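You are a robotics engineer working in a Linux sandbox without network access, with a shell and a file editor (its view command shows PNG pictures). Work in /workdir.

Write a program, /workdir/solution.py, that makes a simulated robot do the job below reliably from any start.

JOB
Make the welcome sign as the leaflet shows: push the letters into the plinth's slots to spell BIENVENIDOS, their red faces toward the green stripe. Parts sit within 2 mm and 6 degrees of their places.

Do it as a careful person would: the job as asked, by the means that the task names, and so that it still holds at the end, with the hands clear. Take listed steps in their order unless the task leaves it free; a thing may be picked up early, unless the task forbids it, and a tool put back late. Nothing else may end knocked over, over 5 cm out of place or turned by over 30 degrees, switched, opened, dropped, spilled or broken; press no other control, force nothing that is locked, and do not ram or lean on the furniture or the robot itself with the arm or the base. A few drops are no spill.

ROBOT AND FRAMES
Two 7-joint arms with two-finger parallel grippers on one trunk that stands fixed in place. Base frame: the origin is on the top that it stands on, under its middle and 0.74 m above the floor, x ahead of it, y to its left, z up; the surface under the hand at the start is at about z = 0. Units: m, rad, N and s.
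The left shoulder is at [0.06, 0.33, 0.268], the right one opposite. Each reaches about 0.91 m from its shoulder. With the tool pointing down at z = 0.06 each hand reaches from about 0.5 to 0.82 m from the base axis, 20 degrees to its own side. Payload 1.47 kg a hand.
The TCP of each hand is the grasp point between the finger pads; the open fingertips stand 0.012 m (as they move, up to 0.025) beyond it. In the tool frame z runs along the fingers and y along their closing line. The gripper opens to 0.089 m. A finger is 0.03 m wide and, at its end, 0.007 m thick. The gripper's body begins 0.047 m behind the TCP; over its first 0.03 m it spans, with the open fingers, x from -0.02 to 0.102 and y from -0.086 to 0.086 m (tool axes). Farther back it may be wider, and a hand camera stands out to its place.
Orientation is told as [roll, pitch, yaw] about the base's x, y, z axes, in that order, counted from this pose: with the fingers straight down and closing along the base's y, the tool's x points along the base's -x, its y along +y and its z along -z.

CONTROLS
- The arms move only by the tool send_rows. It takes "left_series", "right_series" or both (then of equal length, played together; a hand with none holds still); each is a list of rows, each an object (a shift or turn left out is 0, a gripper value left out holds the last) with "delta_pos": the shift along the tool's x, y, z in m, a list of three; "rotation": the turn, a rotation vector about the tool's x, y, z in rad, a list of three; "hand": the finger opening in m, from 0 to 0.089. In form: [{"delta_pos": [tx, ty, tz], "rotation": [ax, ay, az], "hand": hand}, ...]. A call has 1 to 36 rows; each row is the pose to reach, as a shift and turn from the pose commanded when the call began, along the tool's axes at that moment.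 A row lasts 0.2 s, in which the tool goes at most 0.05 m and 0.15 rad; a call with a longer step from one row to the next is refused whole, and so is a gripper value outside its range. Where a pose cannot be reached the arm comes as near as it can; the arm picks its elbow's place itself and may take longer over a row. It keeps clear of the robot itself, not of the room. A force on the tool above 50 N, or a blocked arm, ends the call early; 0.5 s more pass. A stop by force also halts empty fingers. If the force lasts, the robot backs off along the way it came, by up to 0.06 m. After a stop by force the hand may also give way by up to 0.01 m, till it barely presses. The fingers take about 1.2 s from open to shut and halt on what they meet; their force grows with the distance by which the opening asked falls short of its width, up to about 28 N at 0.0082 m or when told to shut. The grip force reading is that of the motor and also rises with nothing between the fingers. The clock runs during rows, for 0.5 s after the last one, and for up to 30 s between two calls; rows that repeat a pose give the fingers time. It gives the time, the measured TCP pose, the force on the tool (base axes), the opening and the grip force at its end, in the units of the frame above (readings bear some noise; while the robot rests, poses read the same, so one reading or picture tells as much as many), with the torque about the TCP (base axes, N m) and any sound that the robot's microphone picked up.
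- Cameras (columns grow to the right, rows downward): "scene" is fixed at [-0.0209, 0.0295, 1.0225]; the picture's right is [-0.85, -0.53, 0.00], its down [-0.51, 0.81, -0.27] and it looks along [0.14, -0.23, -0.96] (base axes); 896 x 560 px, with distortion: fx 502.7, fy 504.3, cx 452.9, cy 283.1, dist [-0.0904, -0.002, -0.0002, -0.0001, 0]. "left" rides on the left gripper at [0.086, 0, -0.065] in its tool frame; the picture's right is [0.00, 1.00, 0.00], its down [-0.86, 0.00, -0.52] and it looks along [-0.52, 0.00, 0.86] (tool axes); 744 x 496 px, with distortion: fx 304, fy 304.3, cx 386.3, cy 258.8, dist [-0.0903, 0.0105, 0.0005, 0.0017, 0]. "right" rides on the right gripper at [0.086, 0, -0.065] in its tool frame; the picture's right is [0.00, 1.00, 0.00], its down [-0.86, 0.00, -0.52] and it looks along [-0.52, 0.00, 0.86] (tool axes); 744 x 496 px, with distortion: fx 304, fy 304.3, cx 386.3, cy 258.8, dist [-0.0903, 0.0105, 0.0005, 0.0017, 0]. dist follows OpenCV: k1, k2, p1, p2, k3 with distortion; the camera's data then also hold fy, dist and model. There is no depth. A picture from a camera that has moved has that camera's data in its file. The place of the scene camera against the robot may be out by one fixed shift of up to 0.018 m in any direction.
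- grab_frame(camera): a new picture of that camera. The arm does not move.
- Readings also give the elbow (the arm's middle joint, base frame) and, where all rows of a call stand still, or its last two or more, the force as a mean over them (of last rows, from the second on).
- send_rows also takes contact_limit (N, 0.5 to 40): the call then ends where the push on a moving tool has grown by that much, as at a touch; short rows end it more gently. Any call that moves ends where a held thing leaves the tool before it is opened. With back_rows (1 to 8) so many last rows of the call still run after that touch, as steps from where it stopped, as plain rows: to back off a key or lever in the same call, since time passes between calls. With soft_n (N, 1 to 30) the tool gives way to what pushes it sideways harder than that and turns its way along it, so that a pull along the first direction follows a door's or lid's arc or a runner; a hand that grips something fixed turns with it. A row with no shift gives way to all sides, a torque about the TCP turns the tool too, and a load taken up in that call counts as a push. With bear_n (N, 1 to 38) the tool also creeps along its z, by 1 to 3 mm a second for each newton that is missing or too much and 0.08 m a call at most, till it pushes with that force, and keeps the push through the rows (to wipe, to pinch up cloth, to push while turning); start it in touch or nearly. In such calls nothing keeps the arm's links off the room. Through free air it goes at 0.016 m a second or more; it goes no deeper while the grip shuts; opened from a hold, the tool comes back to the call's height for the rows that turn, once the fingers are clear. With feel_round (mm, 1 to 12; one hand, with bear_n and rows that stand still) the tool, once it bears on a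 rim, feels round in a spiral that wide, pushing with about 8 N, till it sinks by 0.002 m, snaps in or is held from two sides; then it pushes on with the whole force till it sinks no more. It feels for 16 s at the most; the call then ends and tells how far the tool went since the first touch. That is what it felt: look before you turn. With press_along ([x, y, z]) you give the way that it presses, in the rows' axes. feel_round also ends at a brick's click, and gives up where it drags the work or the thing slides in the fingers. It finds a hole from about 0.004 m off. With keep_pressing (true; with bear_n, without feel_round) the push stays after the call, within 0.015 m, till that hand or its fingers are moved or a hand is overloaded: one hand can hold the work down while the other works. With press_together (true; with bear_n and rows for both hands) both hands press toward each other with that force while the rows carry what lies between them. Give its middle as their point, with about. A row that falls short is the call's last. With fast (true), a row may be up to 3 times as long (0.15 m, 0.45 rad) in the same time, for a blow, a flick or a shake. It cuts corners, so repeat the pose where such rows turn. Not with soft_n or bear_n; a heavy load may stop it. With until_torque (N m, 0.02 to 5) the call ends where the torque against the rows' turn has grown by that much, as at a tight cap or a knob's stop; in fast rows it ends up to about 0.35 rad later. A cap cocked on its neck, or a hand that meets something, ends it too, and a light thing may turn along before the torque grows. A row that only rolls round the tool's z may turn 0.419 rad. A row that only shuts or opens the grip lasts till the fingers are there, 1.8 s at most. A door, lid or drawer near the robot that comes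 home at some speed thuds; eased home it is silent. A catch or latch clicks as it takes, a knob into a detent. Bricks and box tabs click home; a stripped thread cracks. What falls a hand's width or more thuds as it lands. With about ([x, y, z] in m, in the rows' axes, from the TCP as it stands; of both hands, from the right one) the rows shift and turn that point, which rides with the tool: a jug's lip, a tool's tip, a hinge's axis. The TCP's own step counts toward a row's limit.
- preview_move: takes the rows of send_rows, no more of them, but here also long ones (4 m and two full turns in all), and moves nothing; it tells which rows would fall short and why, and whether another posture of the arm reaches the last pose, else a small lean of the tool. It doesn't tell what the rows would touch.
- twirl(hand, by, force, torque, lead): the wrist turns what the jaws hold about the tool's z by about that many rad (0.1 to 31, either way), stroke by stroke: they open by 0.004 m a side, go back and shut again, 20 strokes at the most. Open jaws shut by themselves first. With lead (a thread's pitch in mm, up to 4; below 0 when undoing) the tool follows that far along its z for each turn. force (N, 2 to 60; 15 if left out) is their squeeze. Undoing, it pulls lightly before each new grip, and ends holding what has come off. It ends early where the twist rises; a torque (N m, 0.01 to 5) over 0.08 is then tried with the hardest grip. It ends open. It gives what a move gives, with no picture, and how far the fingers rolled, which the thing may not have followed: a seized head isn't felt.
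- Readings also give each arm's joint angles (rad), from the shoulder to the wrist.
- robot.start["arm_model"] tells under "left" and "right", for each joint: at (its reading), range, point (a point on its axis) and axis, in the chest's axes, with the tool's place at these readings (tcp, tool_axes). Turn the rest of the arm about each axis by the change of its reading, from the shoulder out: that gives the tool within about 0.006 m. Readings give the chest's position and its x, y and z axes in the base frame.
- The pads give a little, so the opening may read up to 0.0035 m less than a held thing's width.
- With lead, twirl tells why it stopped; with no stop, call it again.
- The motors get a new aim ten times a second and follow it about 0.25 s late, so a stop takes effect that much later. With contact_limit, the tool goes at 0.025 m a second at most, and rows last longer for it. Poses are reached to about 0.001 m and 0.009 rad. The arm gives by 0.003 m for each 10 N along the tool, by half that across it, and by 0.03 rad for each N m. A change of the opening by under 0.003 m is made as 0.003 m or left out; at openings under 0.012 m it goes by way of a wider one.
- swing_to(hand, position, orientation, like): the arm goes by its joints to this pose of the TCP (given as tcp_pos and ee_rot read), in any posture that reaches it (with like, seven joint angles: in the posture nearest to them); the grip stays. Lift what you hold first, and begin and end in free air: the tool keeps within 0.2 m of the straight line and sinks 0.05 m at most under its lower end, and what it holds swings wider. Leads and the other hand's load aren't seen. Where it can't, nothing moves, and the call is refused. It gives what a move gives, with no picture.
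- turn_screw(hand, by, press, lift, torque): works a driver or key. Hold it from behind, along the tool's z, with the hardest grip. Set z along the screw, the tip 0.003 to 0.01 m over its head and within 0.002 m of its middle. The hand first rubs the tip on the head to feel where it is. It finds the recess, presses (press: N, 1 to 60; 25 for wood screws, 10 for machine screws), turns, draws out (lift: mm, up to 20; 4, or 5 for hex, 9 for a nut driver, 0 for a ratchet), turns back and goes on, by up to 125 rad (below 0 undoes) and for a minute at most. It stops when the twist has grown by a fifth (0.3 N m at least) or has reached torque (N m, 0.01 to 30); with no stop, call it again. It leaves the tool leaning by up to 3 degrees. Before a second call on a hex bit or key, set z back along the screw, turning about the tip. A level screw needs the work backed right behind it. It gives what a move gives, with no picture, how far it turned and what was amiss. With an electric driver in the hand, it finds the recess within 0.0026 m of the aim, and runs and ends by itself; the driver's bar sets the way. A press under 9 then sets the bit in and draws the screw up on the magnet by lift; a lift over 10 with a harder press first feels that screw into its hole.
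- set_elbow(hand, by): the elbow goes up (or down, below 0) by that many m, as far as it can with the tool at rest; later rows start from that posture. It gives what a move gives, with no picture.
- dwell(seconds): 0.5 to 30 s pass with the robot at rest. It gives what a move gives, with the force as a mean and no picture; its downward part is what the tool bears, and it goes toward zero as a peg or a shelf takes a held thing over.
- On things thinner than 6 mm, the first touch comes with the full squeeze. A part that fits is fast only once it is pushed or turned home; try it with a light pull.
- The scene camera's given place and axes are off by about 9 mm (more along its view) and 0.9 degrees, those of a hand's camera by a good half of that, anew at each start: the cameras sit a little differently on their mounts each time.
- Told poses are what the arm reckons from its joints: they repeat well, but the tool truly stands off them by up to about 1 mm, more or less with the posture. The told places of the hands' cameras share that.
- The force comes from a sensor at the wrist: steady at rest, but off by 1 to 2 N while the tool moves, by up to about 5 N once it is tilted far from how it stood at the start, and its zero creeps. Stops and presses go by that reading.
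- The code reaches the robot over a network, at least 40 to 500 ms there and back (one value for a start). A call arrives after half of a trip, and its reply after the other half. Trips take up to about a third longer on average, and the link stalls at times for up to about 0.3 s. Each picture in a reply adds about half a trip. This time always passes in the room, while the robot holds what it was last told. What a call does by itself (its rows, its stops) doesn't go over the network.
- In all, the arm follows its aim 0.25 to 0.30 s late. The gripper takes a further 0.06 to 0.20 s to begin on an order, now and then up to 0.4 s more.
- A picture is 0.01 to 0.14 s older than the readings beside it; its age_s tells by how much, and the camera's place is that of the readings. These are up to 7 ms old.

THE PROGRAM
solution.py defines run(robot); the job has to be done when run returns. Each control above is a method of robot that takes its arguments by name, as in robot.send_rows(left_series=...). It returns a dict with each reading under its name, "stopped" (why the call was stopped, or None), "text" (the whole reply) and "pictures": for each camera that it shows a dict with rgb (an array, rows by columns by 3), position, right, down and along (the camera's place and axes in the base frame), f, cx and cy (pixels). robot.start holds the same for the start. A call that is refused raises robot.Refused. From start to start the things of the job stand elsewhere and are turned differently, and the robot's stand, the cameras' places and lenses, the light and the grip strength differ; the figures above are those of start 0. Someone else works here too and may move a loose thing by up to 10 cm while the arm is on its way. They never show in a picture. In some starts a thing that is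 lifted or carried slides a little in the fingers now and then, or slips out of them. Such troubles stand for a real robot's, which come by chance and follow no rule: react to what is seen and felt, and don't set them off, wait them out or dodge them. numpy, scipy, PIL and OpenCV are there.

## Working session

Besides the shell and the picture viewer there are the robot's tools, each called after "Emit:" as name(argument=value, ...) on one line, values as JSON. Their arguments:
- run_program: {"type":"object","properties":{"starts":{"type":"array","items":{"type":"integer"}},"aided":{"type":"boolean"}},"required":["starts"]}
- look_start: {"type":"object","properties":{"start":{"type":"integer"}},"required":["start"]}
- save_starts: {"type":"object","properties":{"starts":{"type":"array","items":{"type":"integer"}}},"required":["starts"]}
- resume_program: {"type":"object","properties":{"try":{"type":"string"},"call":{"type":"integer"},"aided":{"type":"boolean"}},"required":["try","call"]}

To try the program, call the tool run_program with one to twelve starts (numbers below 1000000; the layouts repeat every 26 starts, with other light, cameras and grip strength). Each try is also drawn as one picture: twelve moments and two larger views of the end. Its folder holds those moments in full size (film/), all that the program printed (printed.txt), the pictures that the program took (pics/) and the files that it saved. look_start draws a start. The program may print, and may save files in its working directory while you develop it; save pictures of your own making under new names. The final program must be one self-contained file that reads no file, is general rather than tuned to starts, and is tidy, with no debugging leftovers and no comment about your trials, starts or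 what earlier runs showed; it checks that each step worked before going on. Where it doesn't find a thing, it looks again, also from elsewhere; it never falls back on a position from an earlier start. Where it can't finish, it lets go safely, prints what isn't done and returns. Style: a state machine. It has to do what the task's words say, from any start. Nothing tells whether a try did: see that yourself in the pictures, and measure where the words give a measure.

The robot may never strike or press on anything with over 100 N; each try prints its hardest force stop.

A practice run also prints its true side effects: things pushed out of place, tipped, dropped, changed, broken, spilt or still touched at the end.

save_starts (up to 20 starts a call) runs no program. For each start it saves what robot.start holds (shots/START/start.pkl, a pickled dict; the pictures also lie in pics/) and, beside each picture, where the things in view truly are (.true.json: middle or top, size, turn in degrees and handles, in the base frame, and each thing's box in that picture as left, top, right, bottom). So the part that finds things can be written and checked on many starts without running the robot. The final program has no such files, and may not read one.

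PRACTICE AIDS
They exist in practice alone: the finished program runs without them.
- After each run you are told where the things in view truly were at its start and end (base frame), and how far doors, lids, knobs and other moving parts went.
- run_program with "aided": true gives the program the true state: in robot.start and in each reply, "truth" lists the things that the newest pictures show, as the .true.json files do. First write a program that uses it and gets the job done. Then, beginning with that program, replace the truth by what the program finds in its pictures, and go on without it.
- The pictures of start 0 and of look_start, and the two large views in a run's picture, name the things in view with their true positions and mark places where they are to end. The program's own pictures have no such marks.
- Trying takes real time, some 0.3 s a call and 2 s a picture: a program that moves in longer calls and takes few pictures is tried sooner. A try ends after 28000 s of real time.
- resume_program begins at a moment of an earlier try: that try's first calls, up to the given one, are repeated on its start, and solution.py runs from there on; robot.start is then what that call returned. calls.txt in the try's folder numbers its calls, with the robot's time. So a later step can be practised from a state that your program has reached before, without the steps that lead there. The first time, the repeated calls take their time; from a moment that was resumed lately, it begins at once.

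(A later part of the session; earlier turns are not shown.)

Emit:
run_program(starts=[104,105,107,110,111,112,114,116,117,118])

```text
start 104: the program ran to its end; ended at 648 s after 349 calls; force stops 0; side effects: none; picture: runs/022_start104/film.png
truly, at the start (base frame, m): sign plinth middle [0.244, -0.181, 0.019], turned -106.0 degrees; red letter b middle [0.175, -0.52, 0.043], turned -90.0 degrees; red letter i middle [0.175, 0.21, 0.043], turned -90.0 degrees; red letter e middle [0.235, 0.15, 0.043], turned -90.0 degrees; red letter n middle [0.115, -0.46, 0.043], turned -90.0 degrees; red letter v middle [0.115, 0.21, 0.043], turned -90.0 degrees; red letter e middle [0.235, -0.52, 0.043], turned -90.0 degrees; red letter n middle [0.175, 0.15, 0.043], turned -90.0 degrees; red letter i middle [0.175, -0.46, 0.043], turned -90.0 degrees; red letter d middle [0.115, -0.52, 0.043], turned -90.0 degrees; red letter o middle [0.235, 0.21, 0.043], turned -90.0 degrees; red letter s middle [0.115, 0.15, 0.043], turned -90.0 degrees; leaflet middle [0.504, -0.119, 0.133], turned -97.0 degrees
truly, at the end (base frame, m): sign plinth middle [0.244, -0.181, 0.019], turned -106.0 degrees; red letter b middle [0.295, -0.001, 0.063], turned -105.0 degrees; red letter i middle [0.286, -0.033, 0.063], turned -106.0 degrees; red letter e middle [0.277, -0.064, 0.063], turned -106.0 degrees; red letter n middle [0.233, -0.22, 0.063], turned -106.0 degrees; red letter v middle [0.255, -0.143, 0.063], turned -105.0 degrees; red letter e middle [0.244, -0.182, 0.063], turned -106.0 degrees; red letter n middle [0.267, -0.102, 0.063], turned -106.0 degrees; red letter i middle [0.224, -0.254, 0.063], turned -106.0 degrees; red letter d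 middle [0.215, -0.286, 0.063], turned -106.0 degrees; red letter o middle [0.204, -0.324, 0.063], turned -106.0 degrees; red letter s middle [0.194, -0.361, 0.063], turned -106.0 degrees; handle bar middle [0.075, 0.62, 0.018], turned -90.0 degrees
The sign is done.
filled 11 calls 349 clock 647.7

start 105: the program ran to its end; ended at 684 s after 348 calls; force stops 0; side effects: none; picture: runs/022_start105/film.png
truly, at the start (base frame, m): sign plinth middle [0.241, -0.189, 0.019], turned -81.0 degrees; red letter b middle [0.175, -0.52, 0.043], turned -90.0 degrees; red letter i middle [0.175, 0.21, 0.043], turned -90.0 degrees; red letter e middle [0.235, 0.15, 0.043], turned -90.0 degrees; red letter n middle [0.115, -0.46, 0.043], turned -90.0 degrees; red letter v middle [0.115, 0.21, 0.043], turned -90.0 degrees; red letter e middle [0.235, -0.52, 0.043], turned -90.0 degrees; red letter n middle [0.175, 0.15, 0.043], turned -90.0 degrees; red letter i middle [0.175, -0.46, 0.043], turned -90.0 degrees; red letter d middle [0.115, -0.52, 0.043], turned -90.0 degrees; red letter o middle [0.235, 0.21, 0.043], turned -90.0 degrees; red letter s middle [0.115, 0.15, 0.043], turned -90.0 degrees; leaflet middle [0.465, -0.161, 0.133], turned -99.0 degrees
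truly, at the end (base frame, m): sign plinth middle [0.241, -0.189, 0.019], turned -81.0 degrees; red letter b middle [0.211, -0.004, 0.063], turned -81.0 degrees; red letter i middle [0.217, -0.037, 0.063], turned -80.0 degrees; red letter e middle [0.222, -0.069, 0.063], turned -81.0 degrees; red letter n middle [0.247, -0.229, 0.063], turned -81.0 degrees; red letter v middle [0.235, -0.151, 0.063], turned -81.0 degrees; red letter e middle [0.241, -0.19, 0.063], turned -81.0 degrees; red letter n middle [0.228, -0.108, 0.063], turned -81.0 degrees; red letter i middle [0.253, -0.264, 0.063], turned -81.0 degrees; red letter d middle [0.258, -0.296, 0.063], turned -81.0 degrees; red letter o middle [0.264, -0.336, 0.063], turned -81.0 degrees; red letter s middle [0.27, -0.374, 0.063], turned -81.0 degrees; handle bar middle [0.075, 0.62, 0.018], turned -90.0 degrees
The sign is done.
filled 11 calls 348 clock 684.1

start 107: the program ran to its end; ended at 626 s after 366 calls; force stops 0; side effects: none; picture: runs/022_start107/film.png
truly, at the start (base frame, m): sign plinth middle [0.26, -0.15, 0.019], turned 81.0 degrees; red letter b middle [0.175, -0.52, 0.043], turned -90.0 degrees; red letter i middle [0.175, 0.21, 0.043], turned -90.0 degrees; red letter e middle [0.235, 0.15, 0.043], turned -90.0 degrees; red letter n middle [0.115, -0.46, 0.043], turned -90.0 degrees; red letter v middle [0.115, 0.21, 0.043], turned -90.0 degrees; red letter e middle [0.235, -0.52, 0.043], turned -90.0 degrees; red letter n middle [0.175, 0.15, 0.043], turned -90.0 degrees; red letter i middle [0.175, -0.46, 0.043], turned -90.0 degrees; red letter d middle [0.115, -0.52, 0.043], turned -90.0 degrees; red letter o middle [0.235, 0.21, 0.043], turned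 -90.0 degrees; red letter s middle [0.115, 0.15, 0.043], turned -90.0 degrees; leaflet middle [0.48, -0.135, 0.133], turned -85.0 degrees
truly, at the end (base frame, m): sign plinth middle [0.26, -0.15, 0.019], turned 81.0 degrees; red letter b middle [0.231, -0.335, 0.063], turned 81.0 degrees; red letter i middle [0.272, -0.075, 0.063], turned 81.0 degrees; red letter e middle [0.26, -0.148, 0.063], turned 81.0 degrees; red letter n middle [0.247, -0.231, 0.063], turned 81.0 degrees; red letter v middle [0.254, -0.188, 0.063], turned 81.0 degrees; red letter e middle [0.241, -0.27, 0.063], turned 81.0 degrees; red letter n middle [0.267, -0.109, 0.063], turned 80.0 degrees; red letter i middle [0.236, -0.301, 0.063], turned 81.0 degrees; red letter d middle [0.277, -0.042, 0.063], turned 81.0 degrees; red letter o middle [0.284, -0.003, 0.063], turned 81.0 degrees; red letter s middle [0.29, 0.035, 0.063], turned 81.0 degrees
The sign is done.
filled 11 calls 366 clock 625.6

start 110: the program ran to its end; ended at 1069 s after 522 calls; force stops 0; side effects: none; picture: runs/022_start110/film.png
truly, at the start (base frame, m): sign plinth middle [0.222, -0.182, 0.019], turned -93.0 degrees; red letter b middle [0.175, -0.52, 0.043], turned -90.0 degrees; red letter i middle [0.175, 0.21, 0.043], turned -90.0 degrees; red letter e middle [0.235, 0.15, 0.043], turned -90.0 degrees; red letter n middle [0.115, -0.46, 0.043], turned -90.0 degrees; red letter v middle [0.115, 0.21, 0.043], turned -90.0 degrees; red letter e middle [0.235, -0.52, 0.043], turned -90.0 degrees; red letter n middle [0.175, 0.15, 0.043], turned -90.0 degrees; red letter i middle [0.175, -0.46, 0.043], turned -90.0 degrees; red letter d middle [0.115, -0.52, 0.043],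 turned -90.0 degrees; red letter o middle [0.235, 0.21, 0.043], turned -90.0 degrees; red letter s middle [0.115, 0.15, 0.043], turned -90.0 degrees; leaflet middle [0.437, -0.174, 0.133], turned -100.0 degrees
truly, at the end (base frame, m): sign plinth middle [0.223, -0.182, 0.019], turned -94.0 degrees; red letter b middle [0.235, 0.004, 0.063], turned -94.0 degrees; red letter i middle [0.233, -0.029, 0.063], turned -94.0 degrees; red letter e middle [0.231, -0.061, 0.063], turned -94.0 degrees; red letter n middle [0.221, -0.223, 0.063], turned -94.0 degrees; red letter v middle [0.226, -0.143, 0.063], turned -94.0 degrees; red letter e middle [0.223, -0.184, 0.063], turned -94.0 degrees; red letter n middle [0.229, -0.1, 0.063], turned -94.0 degrees; red letter i middle [0.219, -0.258, 0.063], turned -94.0 degrees; red letter d middle [0.217, -0.291, 0.063], turned -93.0 degrees; red letter o middle [0.214, -0.33, 0.063], turned -94.0 degrees; red letter s middle [0.212, -0.369, 0.063], turned -93.0 degrees
INSERT: the V does not go home
INSERT: the V does not go home
INSERT: the V does not go home
The V has to be put down and gripped afresh.
The V has to be put down and gripped afresh.
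The sign is done.
filled 11 calls 522 clock 1068.9

start 111: the program ran to its end; ended at 739 s after 441 calls; force stops 0; side effects: none; picture: runs/022_start111/film.png
truly, at the start (base frame, m): sign plinth middle [0.233, -0.206, 0.019], turned -78.0 degrees; red letter b middle [0.175, -0.52, 0.043], turned -90.0 degrees; red letter i middle [0.175, 0.21, 0.043], turned -90.0 degrees; red letter e middle [0.235, 0.15, 0.043], turned -90.0 degrees; red letter n middle [0.115, -0.46, 0.043], turned -90.0 degrees; red letter v middle [0.115, 0.21, 0.043], turned -90.0 degrees; red letter e middle [0.235, -0.52, 0.043], turned -90.0 degrees; red letter n middle [0.175, 0.15, 0.043], turned -90.0 degrees; red letter i middle [0.175, -0.46, 0.043], turned -90.0 degrees; red letter d middle [0.115, -0.52, 0.043], turned -90.0 degrees; red letter o middle [0.235, 0.21, 0.043], turned -90.0 degrees; red letter s middle [0.115, 0.15, 0.043], turned -90.0 degrees; leaflet middle [0.482, -0.258, 0.133], turned -95.0 degrees
truly, at the end (base frame, m): sign plinth middle [0.233, -0.206, 0.019], turned -78.0 degrees; red letter b middle [0.196, -0.023, 0.063], turned -78.0 degrees; red letter i middle [0.202, -0.056, 0.063], turned -78.0 degrees; red letter e middle [0.209, -0.087, 0.063], turned -78.0 degrees; red letter n middle [0.242, -0.247, 0.063], turned -78.0 degrees; red letter v middle [0.226, -0.168, 0.063], turned -78.0 degrees; red letter e middle [0.234, -0.208, 0.063], turned -78.0 degrees; red letter n middle [0.217, -0.126, 0.063], turned -79.0 degrees; red letter i middle [0.249, -0.281, 0.063], turned -79.0 degrees; red letter d middle [0.255, -0.313, 0.063], turned -79.0 degrees; red letter o middle [0.263, -0.352, 0.063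], turned -78.0 degrees; red letter s middle [0.271, -0.39, 0.063], turned -78.0 degrees; handle bar middle [0.075, 0.62, 0.018], turned -90.0 degrees
INSERT: the I does not go home
CARRY: the right arm was stopped on its way
The O has to be put down and gripped afresh.
The sign is done.
filled 11 calls 441 clock 739.2

start 112: the program ran to its end; ended at 4719 s after 2343 calls; force stops 4, the hardest at 81 N; side effects: none; picture: runs/022_start112/film.png
truly, at the start (base frame, m): sign plinth middle [0.216, -0.208, 0.019], turned 93.0 degrees; red letter b middle [0.175, -0.52, 0.043], turned -90.0 degrees; red letter i middle [0.175, 0.21, 0.043], turned -90.0 degrees; red letter e middle [0.235, 0.15, 0.043], turned -90.0 degrees; red letter n middle [0.115, -0.46, 0.043], turned -90.0 degrees; red letter v middle [0.115, 0.21, 0.043], turned -90.0 degrees; red letter e middle [0.235, -0.52, 0.043], turned -90.0 degrees; red letter n middle [0.175, 0.15, 0.043], turned -90.0 degrees; red letter i middle [0.175, -0.46, 0.043], turned -90.0 degrees; red letter d middle [0.115, -0.52, 0.043], turned -90.0 degrees; red letter o middle [0.235, 0.21, 0.043], turned -90.0 degrees; red letter s middle [0.115, 0.15, 0.043], turned -90.0 degrees; leaflet middle [0.433, -0.077, 0.133], turned -95.0 degrees
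truly, at the end (base frame, m): sign plinth middle [0.214, -0.202, 0.019], turned 92.0 degrees; red letter b middle [0.272, 0.08, 0.037], turned -6.0 degrees; red letter i middle [0.218, -0.355, 0.063], turned 92.0 degrees; red letter e middle [0.217, -0.323, 0.063], turned 92.0 degrees; red letter n middle [0.219, -0.389, 0.063], turned 92.0 degrees; red letter v middle [0.215, -0.241, 0.063], turned 92.0 degrees; red letter e middle [0.214, -0.2, 0.063], turned 92.0 degrees; red letter n middle [0.216, -0.284, 0.063], turned 92.0 degrees; red letter i middle [0.212, -0.126, 0.063], turned 92.0 degrees; red letter d middle [0.108, -0.009, 0.005], turned -7.0 degrees; red letter o middle [0.21, -0.053, 0.063], turned 91.0 degrees; red letter s middle [0.2, 0.097, 0.015], turned 151.0 degrees; handle bar middle [0.075, 0.62, 0.018], turned -90.0 degrees
Not all letters are to be seen in the racks.
SEARCH: the right hand was stopped short
SEARCH: the right hand was stopped short
GATHER: the N is not in the fingers
GATHER: the N is not in the fingers
GATHER: the right hand was stopped short
GATHER: the left hand was stopped short
GATHER: the right hand was stopped short
SEARCH: the right arm was stopped on its way
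RECOVER: the right arm was stopped on its way
GATHER: the fingers do not get round the N
SEARCH: the left arm was stopped on its way
RECOVER: the left arm was stopped on its way
GATHER: no hand can get at the N
SEARCH: the right hand was stopped short
SEARCH: the right hand was stopped short
SEARCH: the right hand was stopped short
SEARCH: the right hand was stopped short
SEARCH: the left hand was stopped short
SEARCH: the right hand was stopped short
INSPECT: the N is not seen to be home
GATHER: the right hand was stopped short
The plinth is not where it was.
INSERT: the N does not go home
The N has to be put down and gripped afresh.
GATHER: no hand can get at the N
Not done: the N in slot 7
filled 10 calls 2343 clock 4718.5

start 114: the program ran to its end; ended at 585 s after 362 calls; force stops 0; side effects: none; picture: runs/022_start114/film.png
truly, at the start (base frame, m): sign plinth middle [0.217, -0.147, 0.019], turned 99.0 degrees; red letter b middle [0.175, -0.52, 0.043], turned -90.0 degrees; red letter i middle [0.175, 0.21, 0.043], turned -90.0 degrees; red letter e middle [0.235, 0.15, 0.043], turned -90.0 degrees; red letter n middle [0.115, -0.46, 0.043], turned -90.0 degrees; red letter v middle [0.115, 0.21, 0.043], turned -90.0 degrees; red letter e middle [0.235, -0.52, 0.043], turned -90.0 degrees; red letter n middle [0.175, 0.15, 0.043], turned -90.0 degrees; red letter i middle [0.175, -0.46, 0.043], turned -90.0 degrees; red letter d middle [0.115, -0.52, 0.043], turned -90.0 degrees; red letter o middle [0.235, 0.21, 0.043], turned -90.0 degrees; red letter s middle [0.115, 0.15, 0.043], turned -90.0 degrees; leaflet middle [0.469, -0.11, 0.133], turned -106.0 degrees
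truly, at the end (base frame, m): sign plinth middle [0.217, -0.147, 0.019], turned 99.0 degrees; red letter b middle [0.246, -0.332, 0.063], turned 99.0 degrees; red letter i middle [0.205, -0.072, 0.063], turned 99.0 degrees; red letter e middle [0.236, -0.267, 0.063], turned 98.0 degrees; red letter n middle [0.211, -0.106, 0.063], turned 99.0 degrees; red letter v middle [0.223, -0.185, 0.063], turned 99.0 degrees; red letter e middle [0.217, -0.145, 0.063], turned 99.0 degrees; red letter n middle [0.23, -0.228, 0.063], turned 99.0 degrees; red letter i middle [0.241, -0.298, 0.063], turned 99.0 degrees; red letter d middle [0.2, -0.039, 0.063], turned 99.0 degrees; red letter o middle [0.194, 0.0, 0.063], turned 99.0 degrees; red letter s middle [0.188, 0.038, 0.063], turned 99.0 degrees; handle bar middle [0.075, 0.62, 0.018], turned -90.0 degrees
The sign is done.
filled 11 calls 362 clock 584.6

start 116: the program ran to its end; ended at 435 s after 251 calls; force stops 0; side effects: none; picture: runs/022_start116/film.png
truly, at the start (base frame, m): sign plinth middle [0.202, -0.181, 0.019], turned -81.0 degrees; red letter b middle [0.175, -0.52, 0.043], turned -90.0 degrees; red letter i middle [0.175, 0.21, 0.043], turned -90.0 degrees; red letter e middle [0.235, 0.15, 0.043], turned -90.0 degrees; red letter n middle [0.115, -0.46, 0.043], turned -90.0 degrees; red letter v middle [0.115, 0.21, 0.043], turned -90.0 degrees; red letter e middle [0.235, -0.52, 0.043], turned -90.0 degrees; red letter n middle [0.175, 0.15, 0.043], turned -90.0 degrees; red letter i middle [0.175, -0.46, 0.043], turned -90.0 degrees; red letter d middle [0.115, -0.52, 0.043], turned -90.0 degrees; red letter o middle [0.235, 0.21, 0.043], turned -90.0 degrees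; red letter s middle [0.115, 0.15, 0.043], turned -90.0 degrees; leaflet middle [0.482, -0.124, 0.133], turned -82.0 degrees
truly, at the end (base frame, m): sign plinth middle [0.2, -0.182, 0.019], turned -81.0 degrees; red letter b middle [0.171, 0.003, 0.063], turned -81.0 degrees; red letter i middle [0.176, -0.03, 0.063], turned -81.0 degrees; red letter e middle [0.147, 0.06, 0.016], turned -138.0 degrees; red letter n middle [0.115, -0.46, 0.043], turned -90.0 degrees; red letter v middle [0.115, 0.21, 0.043], turned -90.0 degrees; red letter e middle [0.235, -0.52, 0.043], turned -90.0 degrees; red letter n middle [0.175, 0.15, 0.043], turned -90.0 degrees; red letter i middle [0.175, -0.46, 0.043], turned -90.0 degrees; red letter d middle [0.115, -0.52, 0.043], turned -90.0 degrees; red letter o middle [0.235, 0.21, 0.043], turned -90.0 degrees; red letter s middle [0.115, 0.15, 0.043], turned -90.0 degrees
INSERT: the E does not go home
INSERT: the E does not go home
INSERT: the E does not go home
The E has to be put down and gripped afresh.
The E has to be put down and gripped afresh.
LAY_DOWN: there is no free place on the bench
The E has to be put down and gripped afresh.
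LAY_DOWN: there is no free place on the bench
The E has to be put down and gripped afresh.
LAY_DOWN: there is no free place on the bench
The E has to be put down and gripped afresh.
LAY_DOWN: there is no free place on the bench
The E has to be put down and gripped afresh.
LAY_DOWN: there is no free place on the bench
The E has to be put down and gripped afresh.
LAY_DOWN: there is no free place on the bench
The E has to be put down and gripped afresh.
LAY_DOWN: there is no free place on the bench
The E has to be put down and gripped afresh.
LAY_DOWN: there is no free place on the bench
The E has to be put down and gripped afresh.
LAY_DOWN: there is no free place on the bench
The E has to be put down and gripped afresh.
LAY_DOWN: there is no free place on the bench
The E has to be put down and gripped afresh.
LAY_DOWN: there is no free place on the bench
The E has to be put down and gripped afresh.
LAY_DOWN: there is no free place on the bench
The E has to be put down and gripped afresh.
LAY_DOWN: there is no free place on the bench
The E has to be put down and gripped afresh.
LAY_DOWN: there is no free place on the bench
The E has to be put down and gripped afresh.
LAY_DOWN: there is no free place on the bench
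The E has to be put down and gripped afresh.
LAY_DOWN: there is no free place on the bench
The E has to be put down and gripped afresh.
LAY_DOWN: there is no free place on the bench
The E has to be put down and gripped afresh.
LAY_DOWN: there is no free place on the bench
The E has to be put down and gripped afresh.
LAY_DOWN: there is no free place on the bench
Not done: the E in slot 3, the N in slot 4, the V in slot 5, the E in slot 6, the N in slot 7, the I in slot 8, the D in slot 9, the O in slot 10, the S in slot 11
GIVE_UP: there is no free place on the bench
filled 2 calls 251 clock 434.5

start 117: the program ran to its end; ended at 560 s after 363 calls; force stops 0; side effects: none; picture: runs/022_start117/film.png
truly, at the start (base frame, m): sign plinth middle [0.203, -0.192, 0.019], turned -86.0 degrees; red letter b middle [0.175, -0.52, 0.043], turned -90.0 degrees; red letter i middle [0.175, 0.21, 0.043], turned -90.0 degrees; red letter e middle [0.235, 0.15, 0.043], turned -90.0 degrees; red letter n middle [0.115, -0.46, 0.043], turned -90.0 degrees; red letter v middle [0.115, 0.21, 0.043], turned -90.0 degrees; red letter e middle [0.235, -0.52, 0.043], turned -90.0 degrees; red letter n middle [0.175, 0.15, 0.043], turned -90.0 degrees; red letter i middle [0.175, -0.46, 0.043], turned -90.0 degrees; red letter d middle [0.115, -0.52, 0.043], turned -90.0 degrees; red letter o middle [0.235, 0.21, 0.043], turned -90.0 degrees; red letter s middle [0.115, 0.15, 0.043], turned -90.0 degrees; leaflet middle [0.469, -0.221, 0.133], turned -97.0 degrees
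truly, at the end (base frame, m): sign plinth middle [0.203, -0.192, 0.019], turned -86.0 degrees; red letter b middle [0.191, -0.006, 0.063], turned -86.0 degrees; red letter i middle [0.193, -0.039, 0.063], turned -87.0 degrees; red letter e middle [0.196, -0.071, 0.063], turned -86.0 degrees; red letter v middle [0.201, -0.154, 0.063], turned -86.0 degrees; red letter n middle [0.198, -0.111, 0.063], turned -86.0 degrees; red letter d middle [0.211, -0.301, 0.063], turned -86.0 degrees; red letter o middle [0.213, -0.341, 0.063], turned -86.0 degrees; red letter s middle [0.216, -0.379, 0.063], turned -86.0 degrees
The sign is done.
filled 11 calls 363 clock 560.1

start 118: the program ran to its end; ended at 2221 s after 1238 calls; force stops 0; side effects: none; picture: runs/022_start118/film.png
truly, at the start (base frame, m): sign plinth middle [0.24, -0.145, 0.019], turned 82.0 degrees; red letter b middle [0.175, -0.52, 0.043], turned -90.0 degrees; red letter i middle [0.175, 0.21, 0.043], turned -90.0 degrees; red letter e middle [0.235, 0.15, 0.043], turned -90.0 degrees; red letter n middle [0.115, -0.46, 0.043], turned -90.0 degrees; red letter v middle [0.115, 0.21, 0.043], turned -90.0 degrees; red letter e middle [0.235, -0.52, 0.043], turned -90.0 degrees; red letter n middle [0.175, 0.15, 0.043], turned -90.0 degrees; red letter i middle [0.175, -0.46, 0.043], turned -90.0 degrees; red letter d middle [0.115, -0.52, 0.043], turned -90.0 degrees; red letter o middle [0.235, 0.21, 0.043], turned -90.0 degrees; red letter s middle [0.115, 0.15, 0.043], turned -90.0 degrees; leaflet middle [0.505, -0.124, 0.133], turned -84.0 degrees
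truly, at the end (base frame, m): sign plinth middle [0.24, -0.145, 0.019], turned 82.0 degrees; red letter b middle [0.214, -0.33, 0.063], turned 82.0 degrees; red letter i middle [0.25, -0.069, 0.063], turned 82.0 degrees; red letter e middle [0.24, -0.143, 0.063], turned 82.0 degrees; red letter n middle [0.228, -0.226, 0.063], turned 82.0 degrees; red letter v middle [0.235, -0.183, 0.063], turned 82.0 degrees; red letter e middle [0.223, -0.265, 0.063], turned 82.0 degrees; red letter n middle [0.245, -0.103, 0.063], turned 82.0 degrees; red letter i middle [0.219, -0.297, 0.063], turned 82.0 degrees; red letter d middle [0.254, -0.036, 0.063], turned 82.0 degrees; red letter o middle [0.26, 0.003, 0.063], turned 82.0 degrees; red letter s middle [0.349, 0.181, 0.005], turned -175.0 degrees
PICK: the right hand was stopped short
HAND_OVER: the S sits badly in the fingers
The S has to be put down and gripped afresh.
HAND_OVER: the S sits badly in the fingers
The S has to be put down and gripped afresh.
HAND_OVER: the S sits badly in the fingers
The S has to be put down and gripped afresh.
HAND_OVER: the S sits badly in the fingers
The S has to be put down and gripped afresh.
GATHER: the right hand was stopped short
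HAND_OVER: the S sits badly in the fingers
The S has to be put down and gripped afresh.
HAND_OVER: the S sits badly in the fingers
The S has to be put down and gripped afresh.
HAND_OVER: the S sits badly in the fingers
The S has to be put down and gripped afresh.
HAND_OVER: the S sits badly in the fingers
The S has to be put down and gripped afresh.
HAND_OVER: the S sits badly in the fingers
The S has to be put down and gripped afresh.
HAND_OVER: the S sits badly in the fingers
The S has to be put down and gripped afresh.
HAND_OVER: the S sits badly in the fingers
The S has to be put down and gripped afresh.
HAND_OVER: the S sits badly in the fingers
The S has to be put down and gripped afresh.
HAND_OVER: the S sits badly in the fingers
The S has to be put down and gripped afresh.
HAND_OVER: the S sits badly in the fingers
The S has to be put down and gripped afresh.
HAND_OVER: the S sits badly in the fingers
The S has to be put down and gripped afresh.
HAND_OVER: the S sits badly in the fingers
The S has to be put down and gripped afresh.
HAND_OVER: the S sits badly in the fingers
The S has to be put down and gripped afresh.
HAND_OVER: the S sits badly in the fingers
The S has to be put down and gripped afresh.
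HAND_OVER: the S sits badly in the fingers
The S has to be put down and gripped afresh.
HAND_OVER: the S sits badly in the fingers
Not done: the S in slot 11
filled 10 calls 1238 clock 2220.7
```

```bash
cd /workdir; sed -n '1,/Not all letters/p' runs/022_start112/notes.txt | grep -v "swing\|send_" | cut -c1-200 | head -70
```

```text
== WITHDRAW
== FIND_PLINTH
   #9 pic left
== CALIBRATE
   #17 pic right
   #20 pic right
   #26 pic right
calibrate 410
mount [ 0.0833  0.0022 -0.066 ] [-0.4233 -0.4239  1.5213] [ 0.2161 -0.2074]
   #35 pic left
   #38 pic left
   #41 pic left
calibrate 349
mount [ 0.0887 -0.0042 -0.0665] [-0.4276 -0.4342  1.5279] [ 0.2161 -0.2073]
== TAKE_STOCK
   #45 pic left
   #48 pic left
   #51 pic left
fit_rack 100 105 96 [ 0.0001  0.0093 -0.0022]
rack [0.1753 0.1799] V 0.96 0.31 I 0.95 0.48 O 0.90 0.03 S 0.92 0.15 N 0.90 0.25 E 0.87 0.21
   #58 pic right
   #62 pic right
   #73 pic left
   #80 pic right
   #83 pic right
   #86 pic right
fit_rack 2 37 37 [ 0.0044 -0.0036 -0.0059]
   #93 pic left
   #96 pic left
   #99 pic left
   #102 pic left
fit_rack 133 107 96 117 [-0.0001  0.0051 -0.0004]
rack [0.1751 0.1801] V 0.96 0.31 I 0.94 0.49 O 0.90 0.03 S 0.92 0.15 N 0.90 0.25 E 0.87 0.21
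   #108 pic right
   #112 pic right
   #120 pic left
   #128 pic right
   #131 pic right
   #134 pic right
   #137 pic right
fit_rack 33 65 68 34 [ 0.0045  0.0161 -0.0043]
rack [ 0.1505 -0.4659] E 0.39 0.10 E 0.45 0.10 I 0.27 0.08 E 0.36 0.08 I 0.22 0.01 I 0.14 0.06
>>> Not all letters are to be seen in the racks.
```

```bash
cd /workdir; for s in 116 110; do echo "#### $s"; grep -n -m1 "does not go home" -B32 -A62 runs/022_start$s/notes.txt | grep -v "pic \|swing" | cut -c1-210; done
```

```text
#### 116
141-fit_rack 140 [-0.0006  0.0002  0.0028]
142-   #116 185.2 send_ r [235.4 148.9 109.5] [0.1 -0.1 89.8] F[0.3, -0.1, 0.2] g30.0   
143-   #117 188.2 send_ r [235.5 149.4 69.4] [0.1 -0.1 89.8] F[0.2, -0.4, 0.1] g30.0  cont=8 
144-   #118 189.6 send_ r [234.8 149.8 69.5] [0.1 -0.1 89.8] F[0.2, 0.0, 0.3] g8.9   
145-   #119 191.2 send_ r [235.3 149.9 90.1] [0.0 -0.1 89.8] F[0.4, -0.1, 0.0] g8.9   
146-   #120 192.7 send_ r [235.6 149.7 189.4] [0.1 0.0 89.8] F[0.6, 0.2, 0.1] g8.9   
147-== CARRY
149-== ALIGN
150-   #122 195.3 send_ r [205.2 -57.5 179.7] [0.1 -0.2 98.2] F[0.6, 0.0, 0.5] g8.9  cont=8 
152-fit_plinth 235 26 [-0.     -0.0003 -0.0006]
153-spread [ 0.2 -0.3]
154-   #125 199.7 send_ r [205.3 -57.5 119.1] [0.1 -0.1 98.2] F[0.1, -0.5, 0.1] g8.9  cont=8 
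156-fit_plinth 210 21 [0.0003 0.0003 0.0001]
157-spread [-1.3 -0.3]
158-   #128 202.0 send_ r [205.2 -57.0 108.5] [-0.2 1.9 98.6] F[0.6, 0.0, 0.2] g8.9  cont=8 
159-   #129 204.4 send_ r [205.0 -57.3 102.5] [-0.2 1.9 98.6] F[0.3, -0.4, 1.1] g8.9  cont=3 the force on the tool changed by as much as was asked
160-hold [-0.2475  1.8395 -1.7619] [ 0.2205  1.5496 -2.094 ]
161-   #130 205.3 send_ r [206.1 -57.5 111.4] [0.1 2.0 98.6] F[0.3, 0.0, 0.0] g8.9   
162-== INSERT
163-   #131 206.3 send_ r [183.8 -61.1 110.4] [0.1 2.1 98.6] F[0.5, -0.1, 0.1] g8.9   
164-   #132 208.2 send_ r [184.1 -60.4 102.1] [0.1 2.1 98.6] F[0.4, 0.0, 0.5] g8.9  cont=5 the force on the tool changed by as much as was asked
165-short 11.1 [-0.0198  0.4798]
166-   #133 210.1 send_ r [184.0 -59.1 101.6] [0.0 1.9 98.6] F[-1.3, 0.0, 10.5] g9.2  bear=10 soft=2 
167-   #134 226.9 send_ r [180.4 -59.5 98.9] [-1.1 1.8 100.2] F[1.9, 1.7, 6.8] g9.2  bear=10 feel=5  the right tool went since the first touch: [-0.0038, -0.0004, -0.0026]
168-   #135 228.7 send_ r [180.7 -59.2 98.8] [-1.0 1.9 100.2] F[0.6, 1.0, 9.6] g9.2  bear=10 soft=2 
169-   #136 230.5 send_ r [180.5 -57.9 97.9] [-1.0 1.7 100.2] F[-0.1, 2.3, 13.6] g9.2  bear=15 soft=2 
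170-seated 6.9 [-3.4659 -1.5921]
171:>>> INSERT: the E does not go home
172-== RECOVER
173-   #137 232.0 send_ r [179.2 -61.3 181.8] [-0.7 2.3 100.2] F[0.5, -0.3, 0.0] g8.9   
174-== CARRY
176-== ALIGN
177-   #139 234.3 send_ r [205.3 -57.1 180.9] [-0.1 2.0 98.5] F[0.4, -0.1, 0.4] g8.9  cont=8 
179-fit_plinth 243 29 [-0.0004 -0.0006  0.0038]
180-spread [2.7 1.5]
181-   #142 238.7 send_ r [203.9 -56.4 121.2] [-0.1 2.0 98.5] F[0.5, -0.1, 0.0] g8.9  cont=8 
183-fit_plinth 215 23 [-0.0002  0.      0.    ]
184-spread [-0.   1.5]
185-   #145 241.1 send_ r [204.4 -56.5 107.2] [0.0 -0.6 98.5] F[0.0, 0.1, -0.1] g8.9  cont=8 
186-   #146 243.2 send_ r [203.9 -56.5 102.7] [0.0 -0.6 98.5] F[0.4, -0.4, 0.6] g8.9  cont=3 the force on the tool changed by as much as was asked
187-hold [0.6004 0.9138 0.5631] [-0.4943  1.5035  1.5379]
188-   #147 244.1 send_ r [204.6 -57.8 111.0] [0.2 -1.5 98.9] F[0.5, 0.2, -0.4] g8.9   
189-== INSERT
190-   #148 244.9 send_ r [182.6 -60.9 111.1] [0.1 -1.6 98.9] F[0.5, -0.1, -0.1] g8.9   
191-   #149 247.0 send_ r [182.7 -60.4 101.4] [0.2 -1.5 98.9] F[0.8, 0.2, 0.2] g8.9  cont=5 the force on the tool changed by as much as was asked
192-short 10.4 [-0.3836  0.0446]
193-   #150 248.8 send_ r [182.6 -59.5 100.8] [0.1 -1.7 98.9] F[-1.8, 0.0, 10.6] g8.9  bear=10 soft=2 
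194-   #151 256.8 send_ r [179.1 -60.1 100.0] [-1.5 -2.3 98.6] F[1.7, -0.6, 0.6] g9.2  bear=10 feel=5 it sank and bears again, or is held from two sides the right tool went since the first touch: [-0.0033, -0.0
195-   #152 258.6 send_ r [179.9 -57.4 99.0] [-1.1 -2.3 98.7] F[-0.5, 0.6, 9.9] g9.2  bear=10 soft=2 
196-seated 8.0 [-4.5985 -0.8977]
197->>> INSERT: the E does not go home
198-== RECOVER
199-   #153 260.0 send_ r [179.3 -59.9 185.2] [-1.0 -2.0 98.6] F[0.3, 0.0, -0.1] g8.9   
200-== CARRY
202-== ALIGN
203-   #155 262.0 send_ r [204.2 -57.6 180.9] [-0.1 -1.7 98.7] F[0.4, -0.2, 0.1] g8.9  cont=8 
205-fit_plinth 230 27 [ 0.0003 -0.0004  0.0039]
206-spread [0.5 3.3]
207-   #158 266.3 send_ r [203.2 -58.3 120.4] [0.0 -1.7 98.7] F[0.4, 0.1, 0.2] g8.9  cont=8 
209-fit_plinth 208 21 [-0.      0.0002 -0.    ]
210-spread [0.5 3.3]
211-   #161 268.8 send_ r [203.6 -56.5 105.9] [-0.1 -8.4 99.0] F[0.4, 0.0, -0.1] g8.9  cont=8 
212-   #162 270.8 send_ r [203.8 -56.6 101.0] [-0.1 -8.3 99.1] F[0.5, 0.1, 0.1] g8.9  cont=3 the force on the tool changed by as much as was asked
213-hold [ 0.6683 -1.0404  8.0618] [ 0.4733 -0.4163  7.4843]
214-   #163 271.6 send_ r [203.3 -56.9 108.7] [-0.1 -7.2 99.0] F[0.2, 0.2, 0.3] g8.9   
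215-== INSERT
216-   #164 272.5 send_ r [181.0 -59.6 108.9] [-0.1 -7.2 99.0] F[0.6, 0.0, -0.2] g8.9   
217-   #165 274.5 send_ r [181.4 -59.4 99.0] [0.0 -7.2 99.0] F[0.4, 0.2, 0.2] g9.2  cont=5 the force on the tool changed by as much as was asked
218-short 9.9 [-0.5418 -0.1164]
219-   #166 276.3 send_ r [181.1 -57.1 97.7] [0.1 -7.2 99.1] F[-0.1, 0.1, 9.0] g8.9  bear=10 soft=2 
220-   #167 285.6 send_ r [179.6 -51.0 92.8] [0.0 -7.8 99.4] F[0.7, -0.4, 0.8] g8.9  bear=10 feel=5 it sank and bears again, or is held from two sides the right tool went since the first touch: [-0.0014, 0.006,
221-   #168 287.4 send_ r [179.6 -48.9 90.7] [-0.1 -7.9 99.3] F[0.0, -1.4, 7.9] g9.2  bear=10 soft=2 
222-   #169 289.2 send_ r [179.5 -48.3 90.4] [-0.1 -8.0 99.4] F[-0.6, -2.7, 13.0] g9.2  bear=15 soft=2 
223-seated 1.2 [-12.6281  -0.1565]
224->>> INSERT: the E does not go home
225-== RECOVER
226-   #170 290.7 send_ r [178.5 -50.7 183.0] [0.1 -7.7 99.4] F[0.4, 0.1, -0.1] g8.9   
227-== LAY_DOWN
228->>> The E has to be put down and gripped afresh.
231-   #173 297.0 send_ r [168.1 78.4 97.3] [0.2 -7.6 -140.9] F[0.3, -0.1, 0.2] g8.9   
232-   #174 300.8 send_ r [167.6 78.6 57.6] [0.2 -7.6 -140.9] F[0.7, -0.1, 0.6] g8.9  cont=3 the force on the tool changed by as much as was asked
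233-   #175 301.6 send_ r [167.5 78.3 58.7] [0.2 -7.6 -140.9] F[0.6, -0.1, 0.2] g8.9   
#### 110
212-fit_rack 101 [ 0.     -0.0001  0.0009]
213-   #163 313.5 send_ r [114.4 210.2 109.7] [0.1 0.2 90.1] F[0.3, 0.0, 0.1] g29.6   
214-   #164 316.1 send_ r [114.7 209.7 69.6] [0.1 0.2 90.1] F[0.4, 0.0, 0.3] g29.6  cont=8 
215-   #165 317.9 send_ r [114.7 209.7 69.8] [0.1 0.2 90.1] F[0.2, 0.0, 0.3] g8.8   
216-   #166 319.9 send_ r [114.9 209.9 90.2] [0.1 0.2 90.1] F[0.0, 0.1, 0.1] g8.8   
217-   #167 321.6 send_ r [115.1 209.8 190.7] [0.1 0.3 90.1] F[0.3, 0.1, -0.2] g8.8   
218-== CARRY
220-== ALIGN
221-   #169 325.3 send_ r [246.0 -144.0 180.0] [0.0 0.2 86.6] F[0.1, 0.1, 0.4] g9.2  cont=8 
223-fit_plinth 294 26 [ 0.0002 -0.     -0.0015]
224-spread [-0.1 -0.2]
225-   #172 330.7 send_ r [246.0 -143.9 121.1] [0.0 0.2 86.6] F[0.4, -0.2, 0.1] g9.2  cont=8 
227-fit_plinth 274 27 [-0.0002  0.0001 -0.0001]
228-spread [-8.4 -0.2]
229-   #175 334.1 send_ r [246.0 -142.4 119.0] [0.2 9.6 86.6] F[-0.2, -0.4, 0.3] g9.2  cont=8 
230-   #176 337.2 send_ r [246.2 -142.1 111.1] [0.2 9.4 86.6] F[-0.1, -0.4, 0.8] g9.2  cont=3 the force on the tool changed by as much as was asked
231-hold [-0.6972 12.4758 -9.608 ] [  2.4278  10.6992 -11.8094]
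232-   #177 339.2 send_ r [246.7 -139.9 118.5] [-0.1 12.0 86.5] F[-0.3, -0.3, 0.5] g9.2   
233-== INSERT
234-   #178 340.4 send_ r [224.2 -138.8 118.4] [-0.2 12.0 86.6] F[-0.3, -0.4, 0.5] g9.2   
235-   #179 342.7 send_ r [224.8 -138.1 110.0] [-0.1 12.0 86.5] F[-0.5, -0.7, 1.1] g9.2  cont=5 the force on the tool changed by as much as was asked
236-short 10.5 [0.216  0.5806]
237-   #180 344.9 send_ r [225.0 -137.5 109.7] [-0.1 11.9 86.6] F[-2.3, 0.8, 11.0] g9.2  bear=10 soft=2 
238-   #181 362.0 send_ r [226.7 -137.6 105.9] [-0.2 12.5 86.5] F[-0.1, -2.0, 11.8] g9.2  bear=10 feel=5  the right tool went since the first touch: [0.0017, -0.0002, -0.0038]
239-   #182 364.1 send_ r [226.7 -138.1 106.0] [-0.2 12.2 86.5] F[-0.2, 0.1, 9.4] g9.2  bear=10 soft=2 
240-   #183 366.2 send_ r [226.8 -137.7 105.6] [-0.2 11.9 86.5] F[-0.5, 1.3, 15.2] g9.2  bear=15 soft=2 
241-seated 6.1 [-0.4557  2.6738]
242:>>> INSERT: the V does not go home
243-== RECOVER
244-   #184 367.8 send_ r [224.5 -141.1 182.9] [0.0 12.3 86.5] F[-0.2, -0.6, 0.5] g9.2   
245-== CARRY
247-== ALIGN
248-   #186 371.2 send_ r [246.4 -139.7 190.1] [-0.1 11.8 86.5] F[-0.3, -0.1, 0.3] g9.2  cont=8 
250-fit_plinth 330 30 [0.0003 0.0002 0.0004]
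251-spread [1.1 6. ]
252-   #189 376.5 send_ r [246.7 -140.0 128.8] [-0.1 11.8 86.5] F[0.0, -0.5, 0.7] g9.2  cont=8 
254-fit_plinth 285 34 [-0.0002 -0.0001  0.0003]
255-spread [-1.8  6. ]
256-   #192 380.1 send_ r [246.5 -138.3 115.6] [0.0 3.6 86.5] F[0.2, -0.4, 0.4] g9.2  cont=8 
257-   #193 382.2 send_ r [247.0 -138.5 112.3] [0.0 3.7 86.6] F[0.3, -0.2, 1.0] g9.2  cont=3 the force on the tool changed by as much as was asked
258-hold [ 4.8013  9.921  -3.6227] [ 2.8382 11.1392 -2.1475]
259-   #194 383.4 send_ r [246.1 -140.9 120.5] [0.0 2.2 86.6] F[0.3, 0.0, -0.1] g9.2   
260-== INSERT
261-   #195 384.6 send_ r [224.4 -140.5 120.0] [-0.1 2.2 86.6] F[0.7, -0.2, 0.5] g9.2   
262-   #196 387.1 send_ r [224.5 -139.4 111.0] [0.0 2.2 86.6] F[0.5, 0.1, 0.7] g9.2  cont=5 the force on the tool changed by as much as was asked
263-short 10.5 [-0.0343  0.0609]
264-   #197 389.2 send_ r [224.7 -138.0 110.3] [-0.1 2.2 86.6] F[-1.9, 0.1, 12.0] g8.8  bear=10 soft=2 
265-   #198 406.3 send_ r [226.1 -132.6 106.1] [0.3 2.5 86.8] F[-1.7, -1.2, 9.9] g8.8  bear=10 feel=5  the right tool went since the first touch: [0.0013, 0.0056, -0.0041]
266-   #199 408.5 send_ r [225.9 -132.6 106.1] [0.2 2.4 86.8] F[-1.1, 0.0, 9.4] g8.8  bear=10 soft=2 
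267-   #200 410.6 send_ r [225.6 -131.3 105.3] [0.1 2.2 86.4] F[-2.2, 0.5, 15.4] g8.8  bear=15 soft=2 
268-seated 4.8 [-8.1882  0.5222]
269->>> INSERT: the V does not go home
270-== RECOVER
271-   #201 412.2 send_ r [225.2 -134.1 183.4] [0.2 2.3 86.3] F[0.4, 0.3, 0.3] g8.8   
272-== CARRY
274-== ALIGN
275-   #203 414.8 send_ r [246.6 -141.0 190.1] [0.2 2.3 86.3] F[0.2, 0.4, 0.0] g8.8  cont=8 
277-fit_plinth 299 26 [ 0.0003  0.0002 -0.002 ]
278-spread [1.6 1.4]
279-   #206 420.2 send_ r [247.0 -141.3 130.4] [0.2 2.3 86.3] F[0.4, -0.2, 0.2] g8.8  cont=8 
281-fit_plinth 278 28 [-0.     -0.      0.0002]
282-spread [1.6 1.4]
283-   #209 423.8 send_ r [246.8 -140.2 114.3] [0.0 -1.5 86.3] F[0.6, 0.1, 0.1] g8.8  cont=8 
284-   #210 426.5 send_ r [247.1 -140.4 108.9] [0.0 -1.4 86.3] F[0.4, -0.2, 0.6] g8.8  cont=3 the force on the tool changed by as much as was asked
285-hold [3.9266 7.6974 1.6366] [3.8295 7.7613 1.7103]
286-   #211 427.9 send_ r [246.5 -141.0 117.4] [0.0 -2.0 86.7] F[0.7, 0.3, -0.2] g8.8   
287-== INSERT
288-   #212 429.0 send_ r [225.0 -140.2 117.3] [-0.1 -2.0 86.6] F[0.4, 0.1, 0.2] g8.8   
289-   #213 431.6 send_ r [224.9 -139.3 107.2] [0.0 -2.0 86.6] F[0.4, -0.1, 0.6] g8.8  cont=5 the force on the tool changed by as much as was asked
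290-short 9.8 [-0.4356  0.2057]
291-   #214 433.7 send_ r [225.1 -138.6 106.7] [0.0 -2.0 86.7] F[-1.3, 0.5, 9.0] g8.8  bear=10 soft=2 
292-   #215 450.8 send_ r [224.4 -140.5 105.0] [-1.2 -1.8 85.7] F[-0.4, 2.5, 9.3] g8.8  bear=10 feel=5  the right tool went since the first touch: [-0.0005, -0.0022, -0.0017]
293-   #216 453.0 send_ r [224.5 -140.4 105.0] [-1.2 -1.7 85.7] F[-0.2, 1.7, 9.7] g8.8  bear=10 soft=2 
294-   #217 455.2 send_ r [225.1 -139.2 104.3] [-1.1 -1.5 85.7] F[-1.1, 1.4, 15.9] g9.2  bear=15 soft=2 
295-seated 7.0 [0.0818 1.5724]
296->>> INSERT: the V does not go home
297-== RECOVER
298-   #218 456.7 send_ r [223.7 -141.7 182.2] [-1.0 -1.1 85.7] F[0.5, 0.1, 0.2] g8.8   
299-== LAY_DOWN
300->>> The V has to be put down and gripped afresh.
303-   #221 464.9 send_ r [186.9 80.4 105.9] [0.0 -1.6 174.2] F[0.0, -0.1, 0.0] g8.8   
304-   #222 468.9 send_ r [186.6 80.6 68.0] [0.1 -1.7 174.3] F[0.1, -0.4, 0.5] g8.8  cont=3 the force on the tool changed by as much as was asked
```

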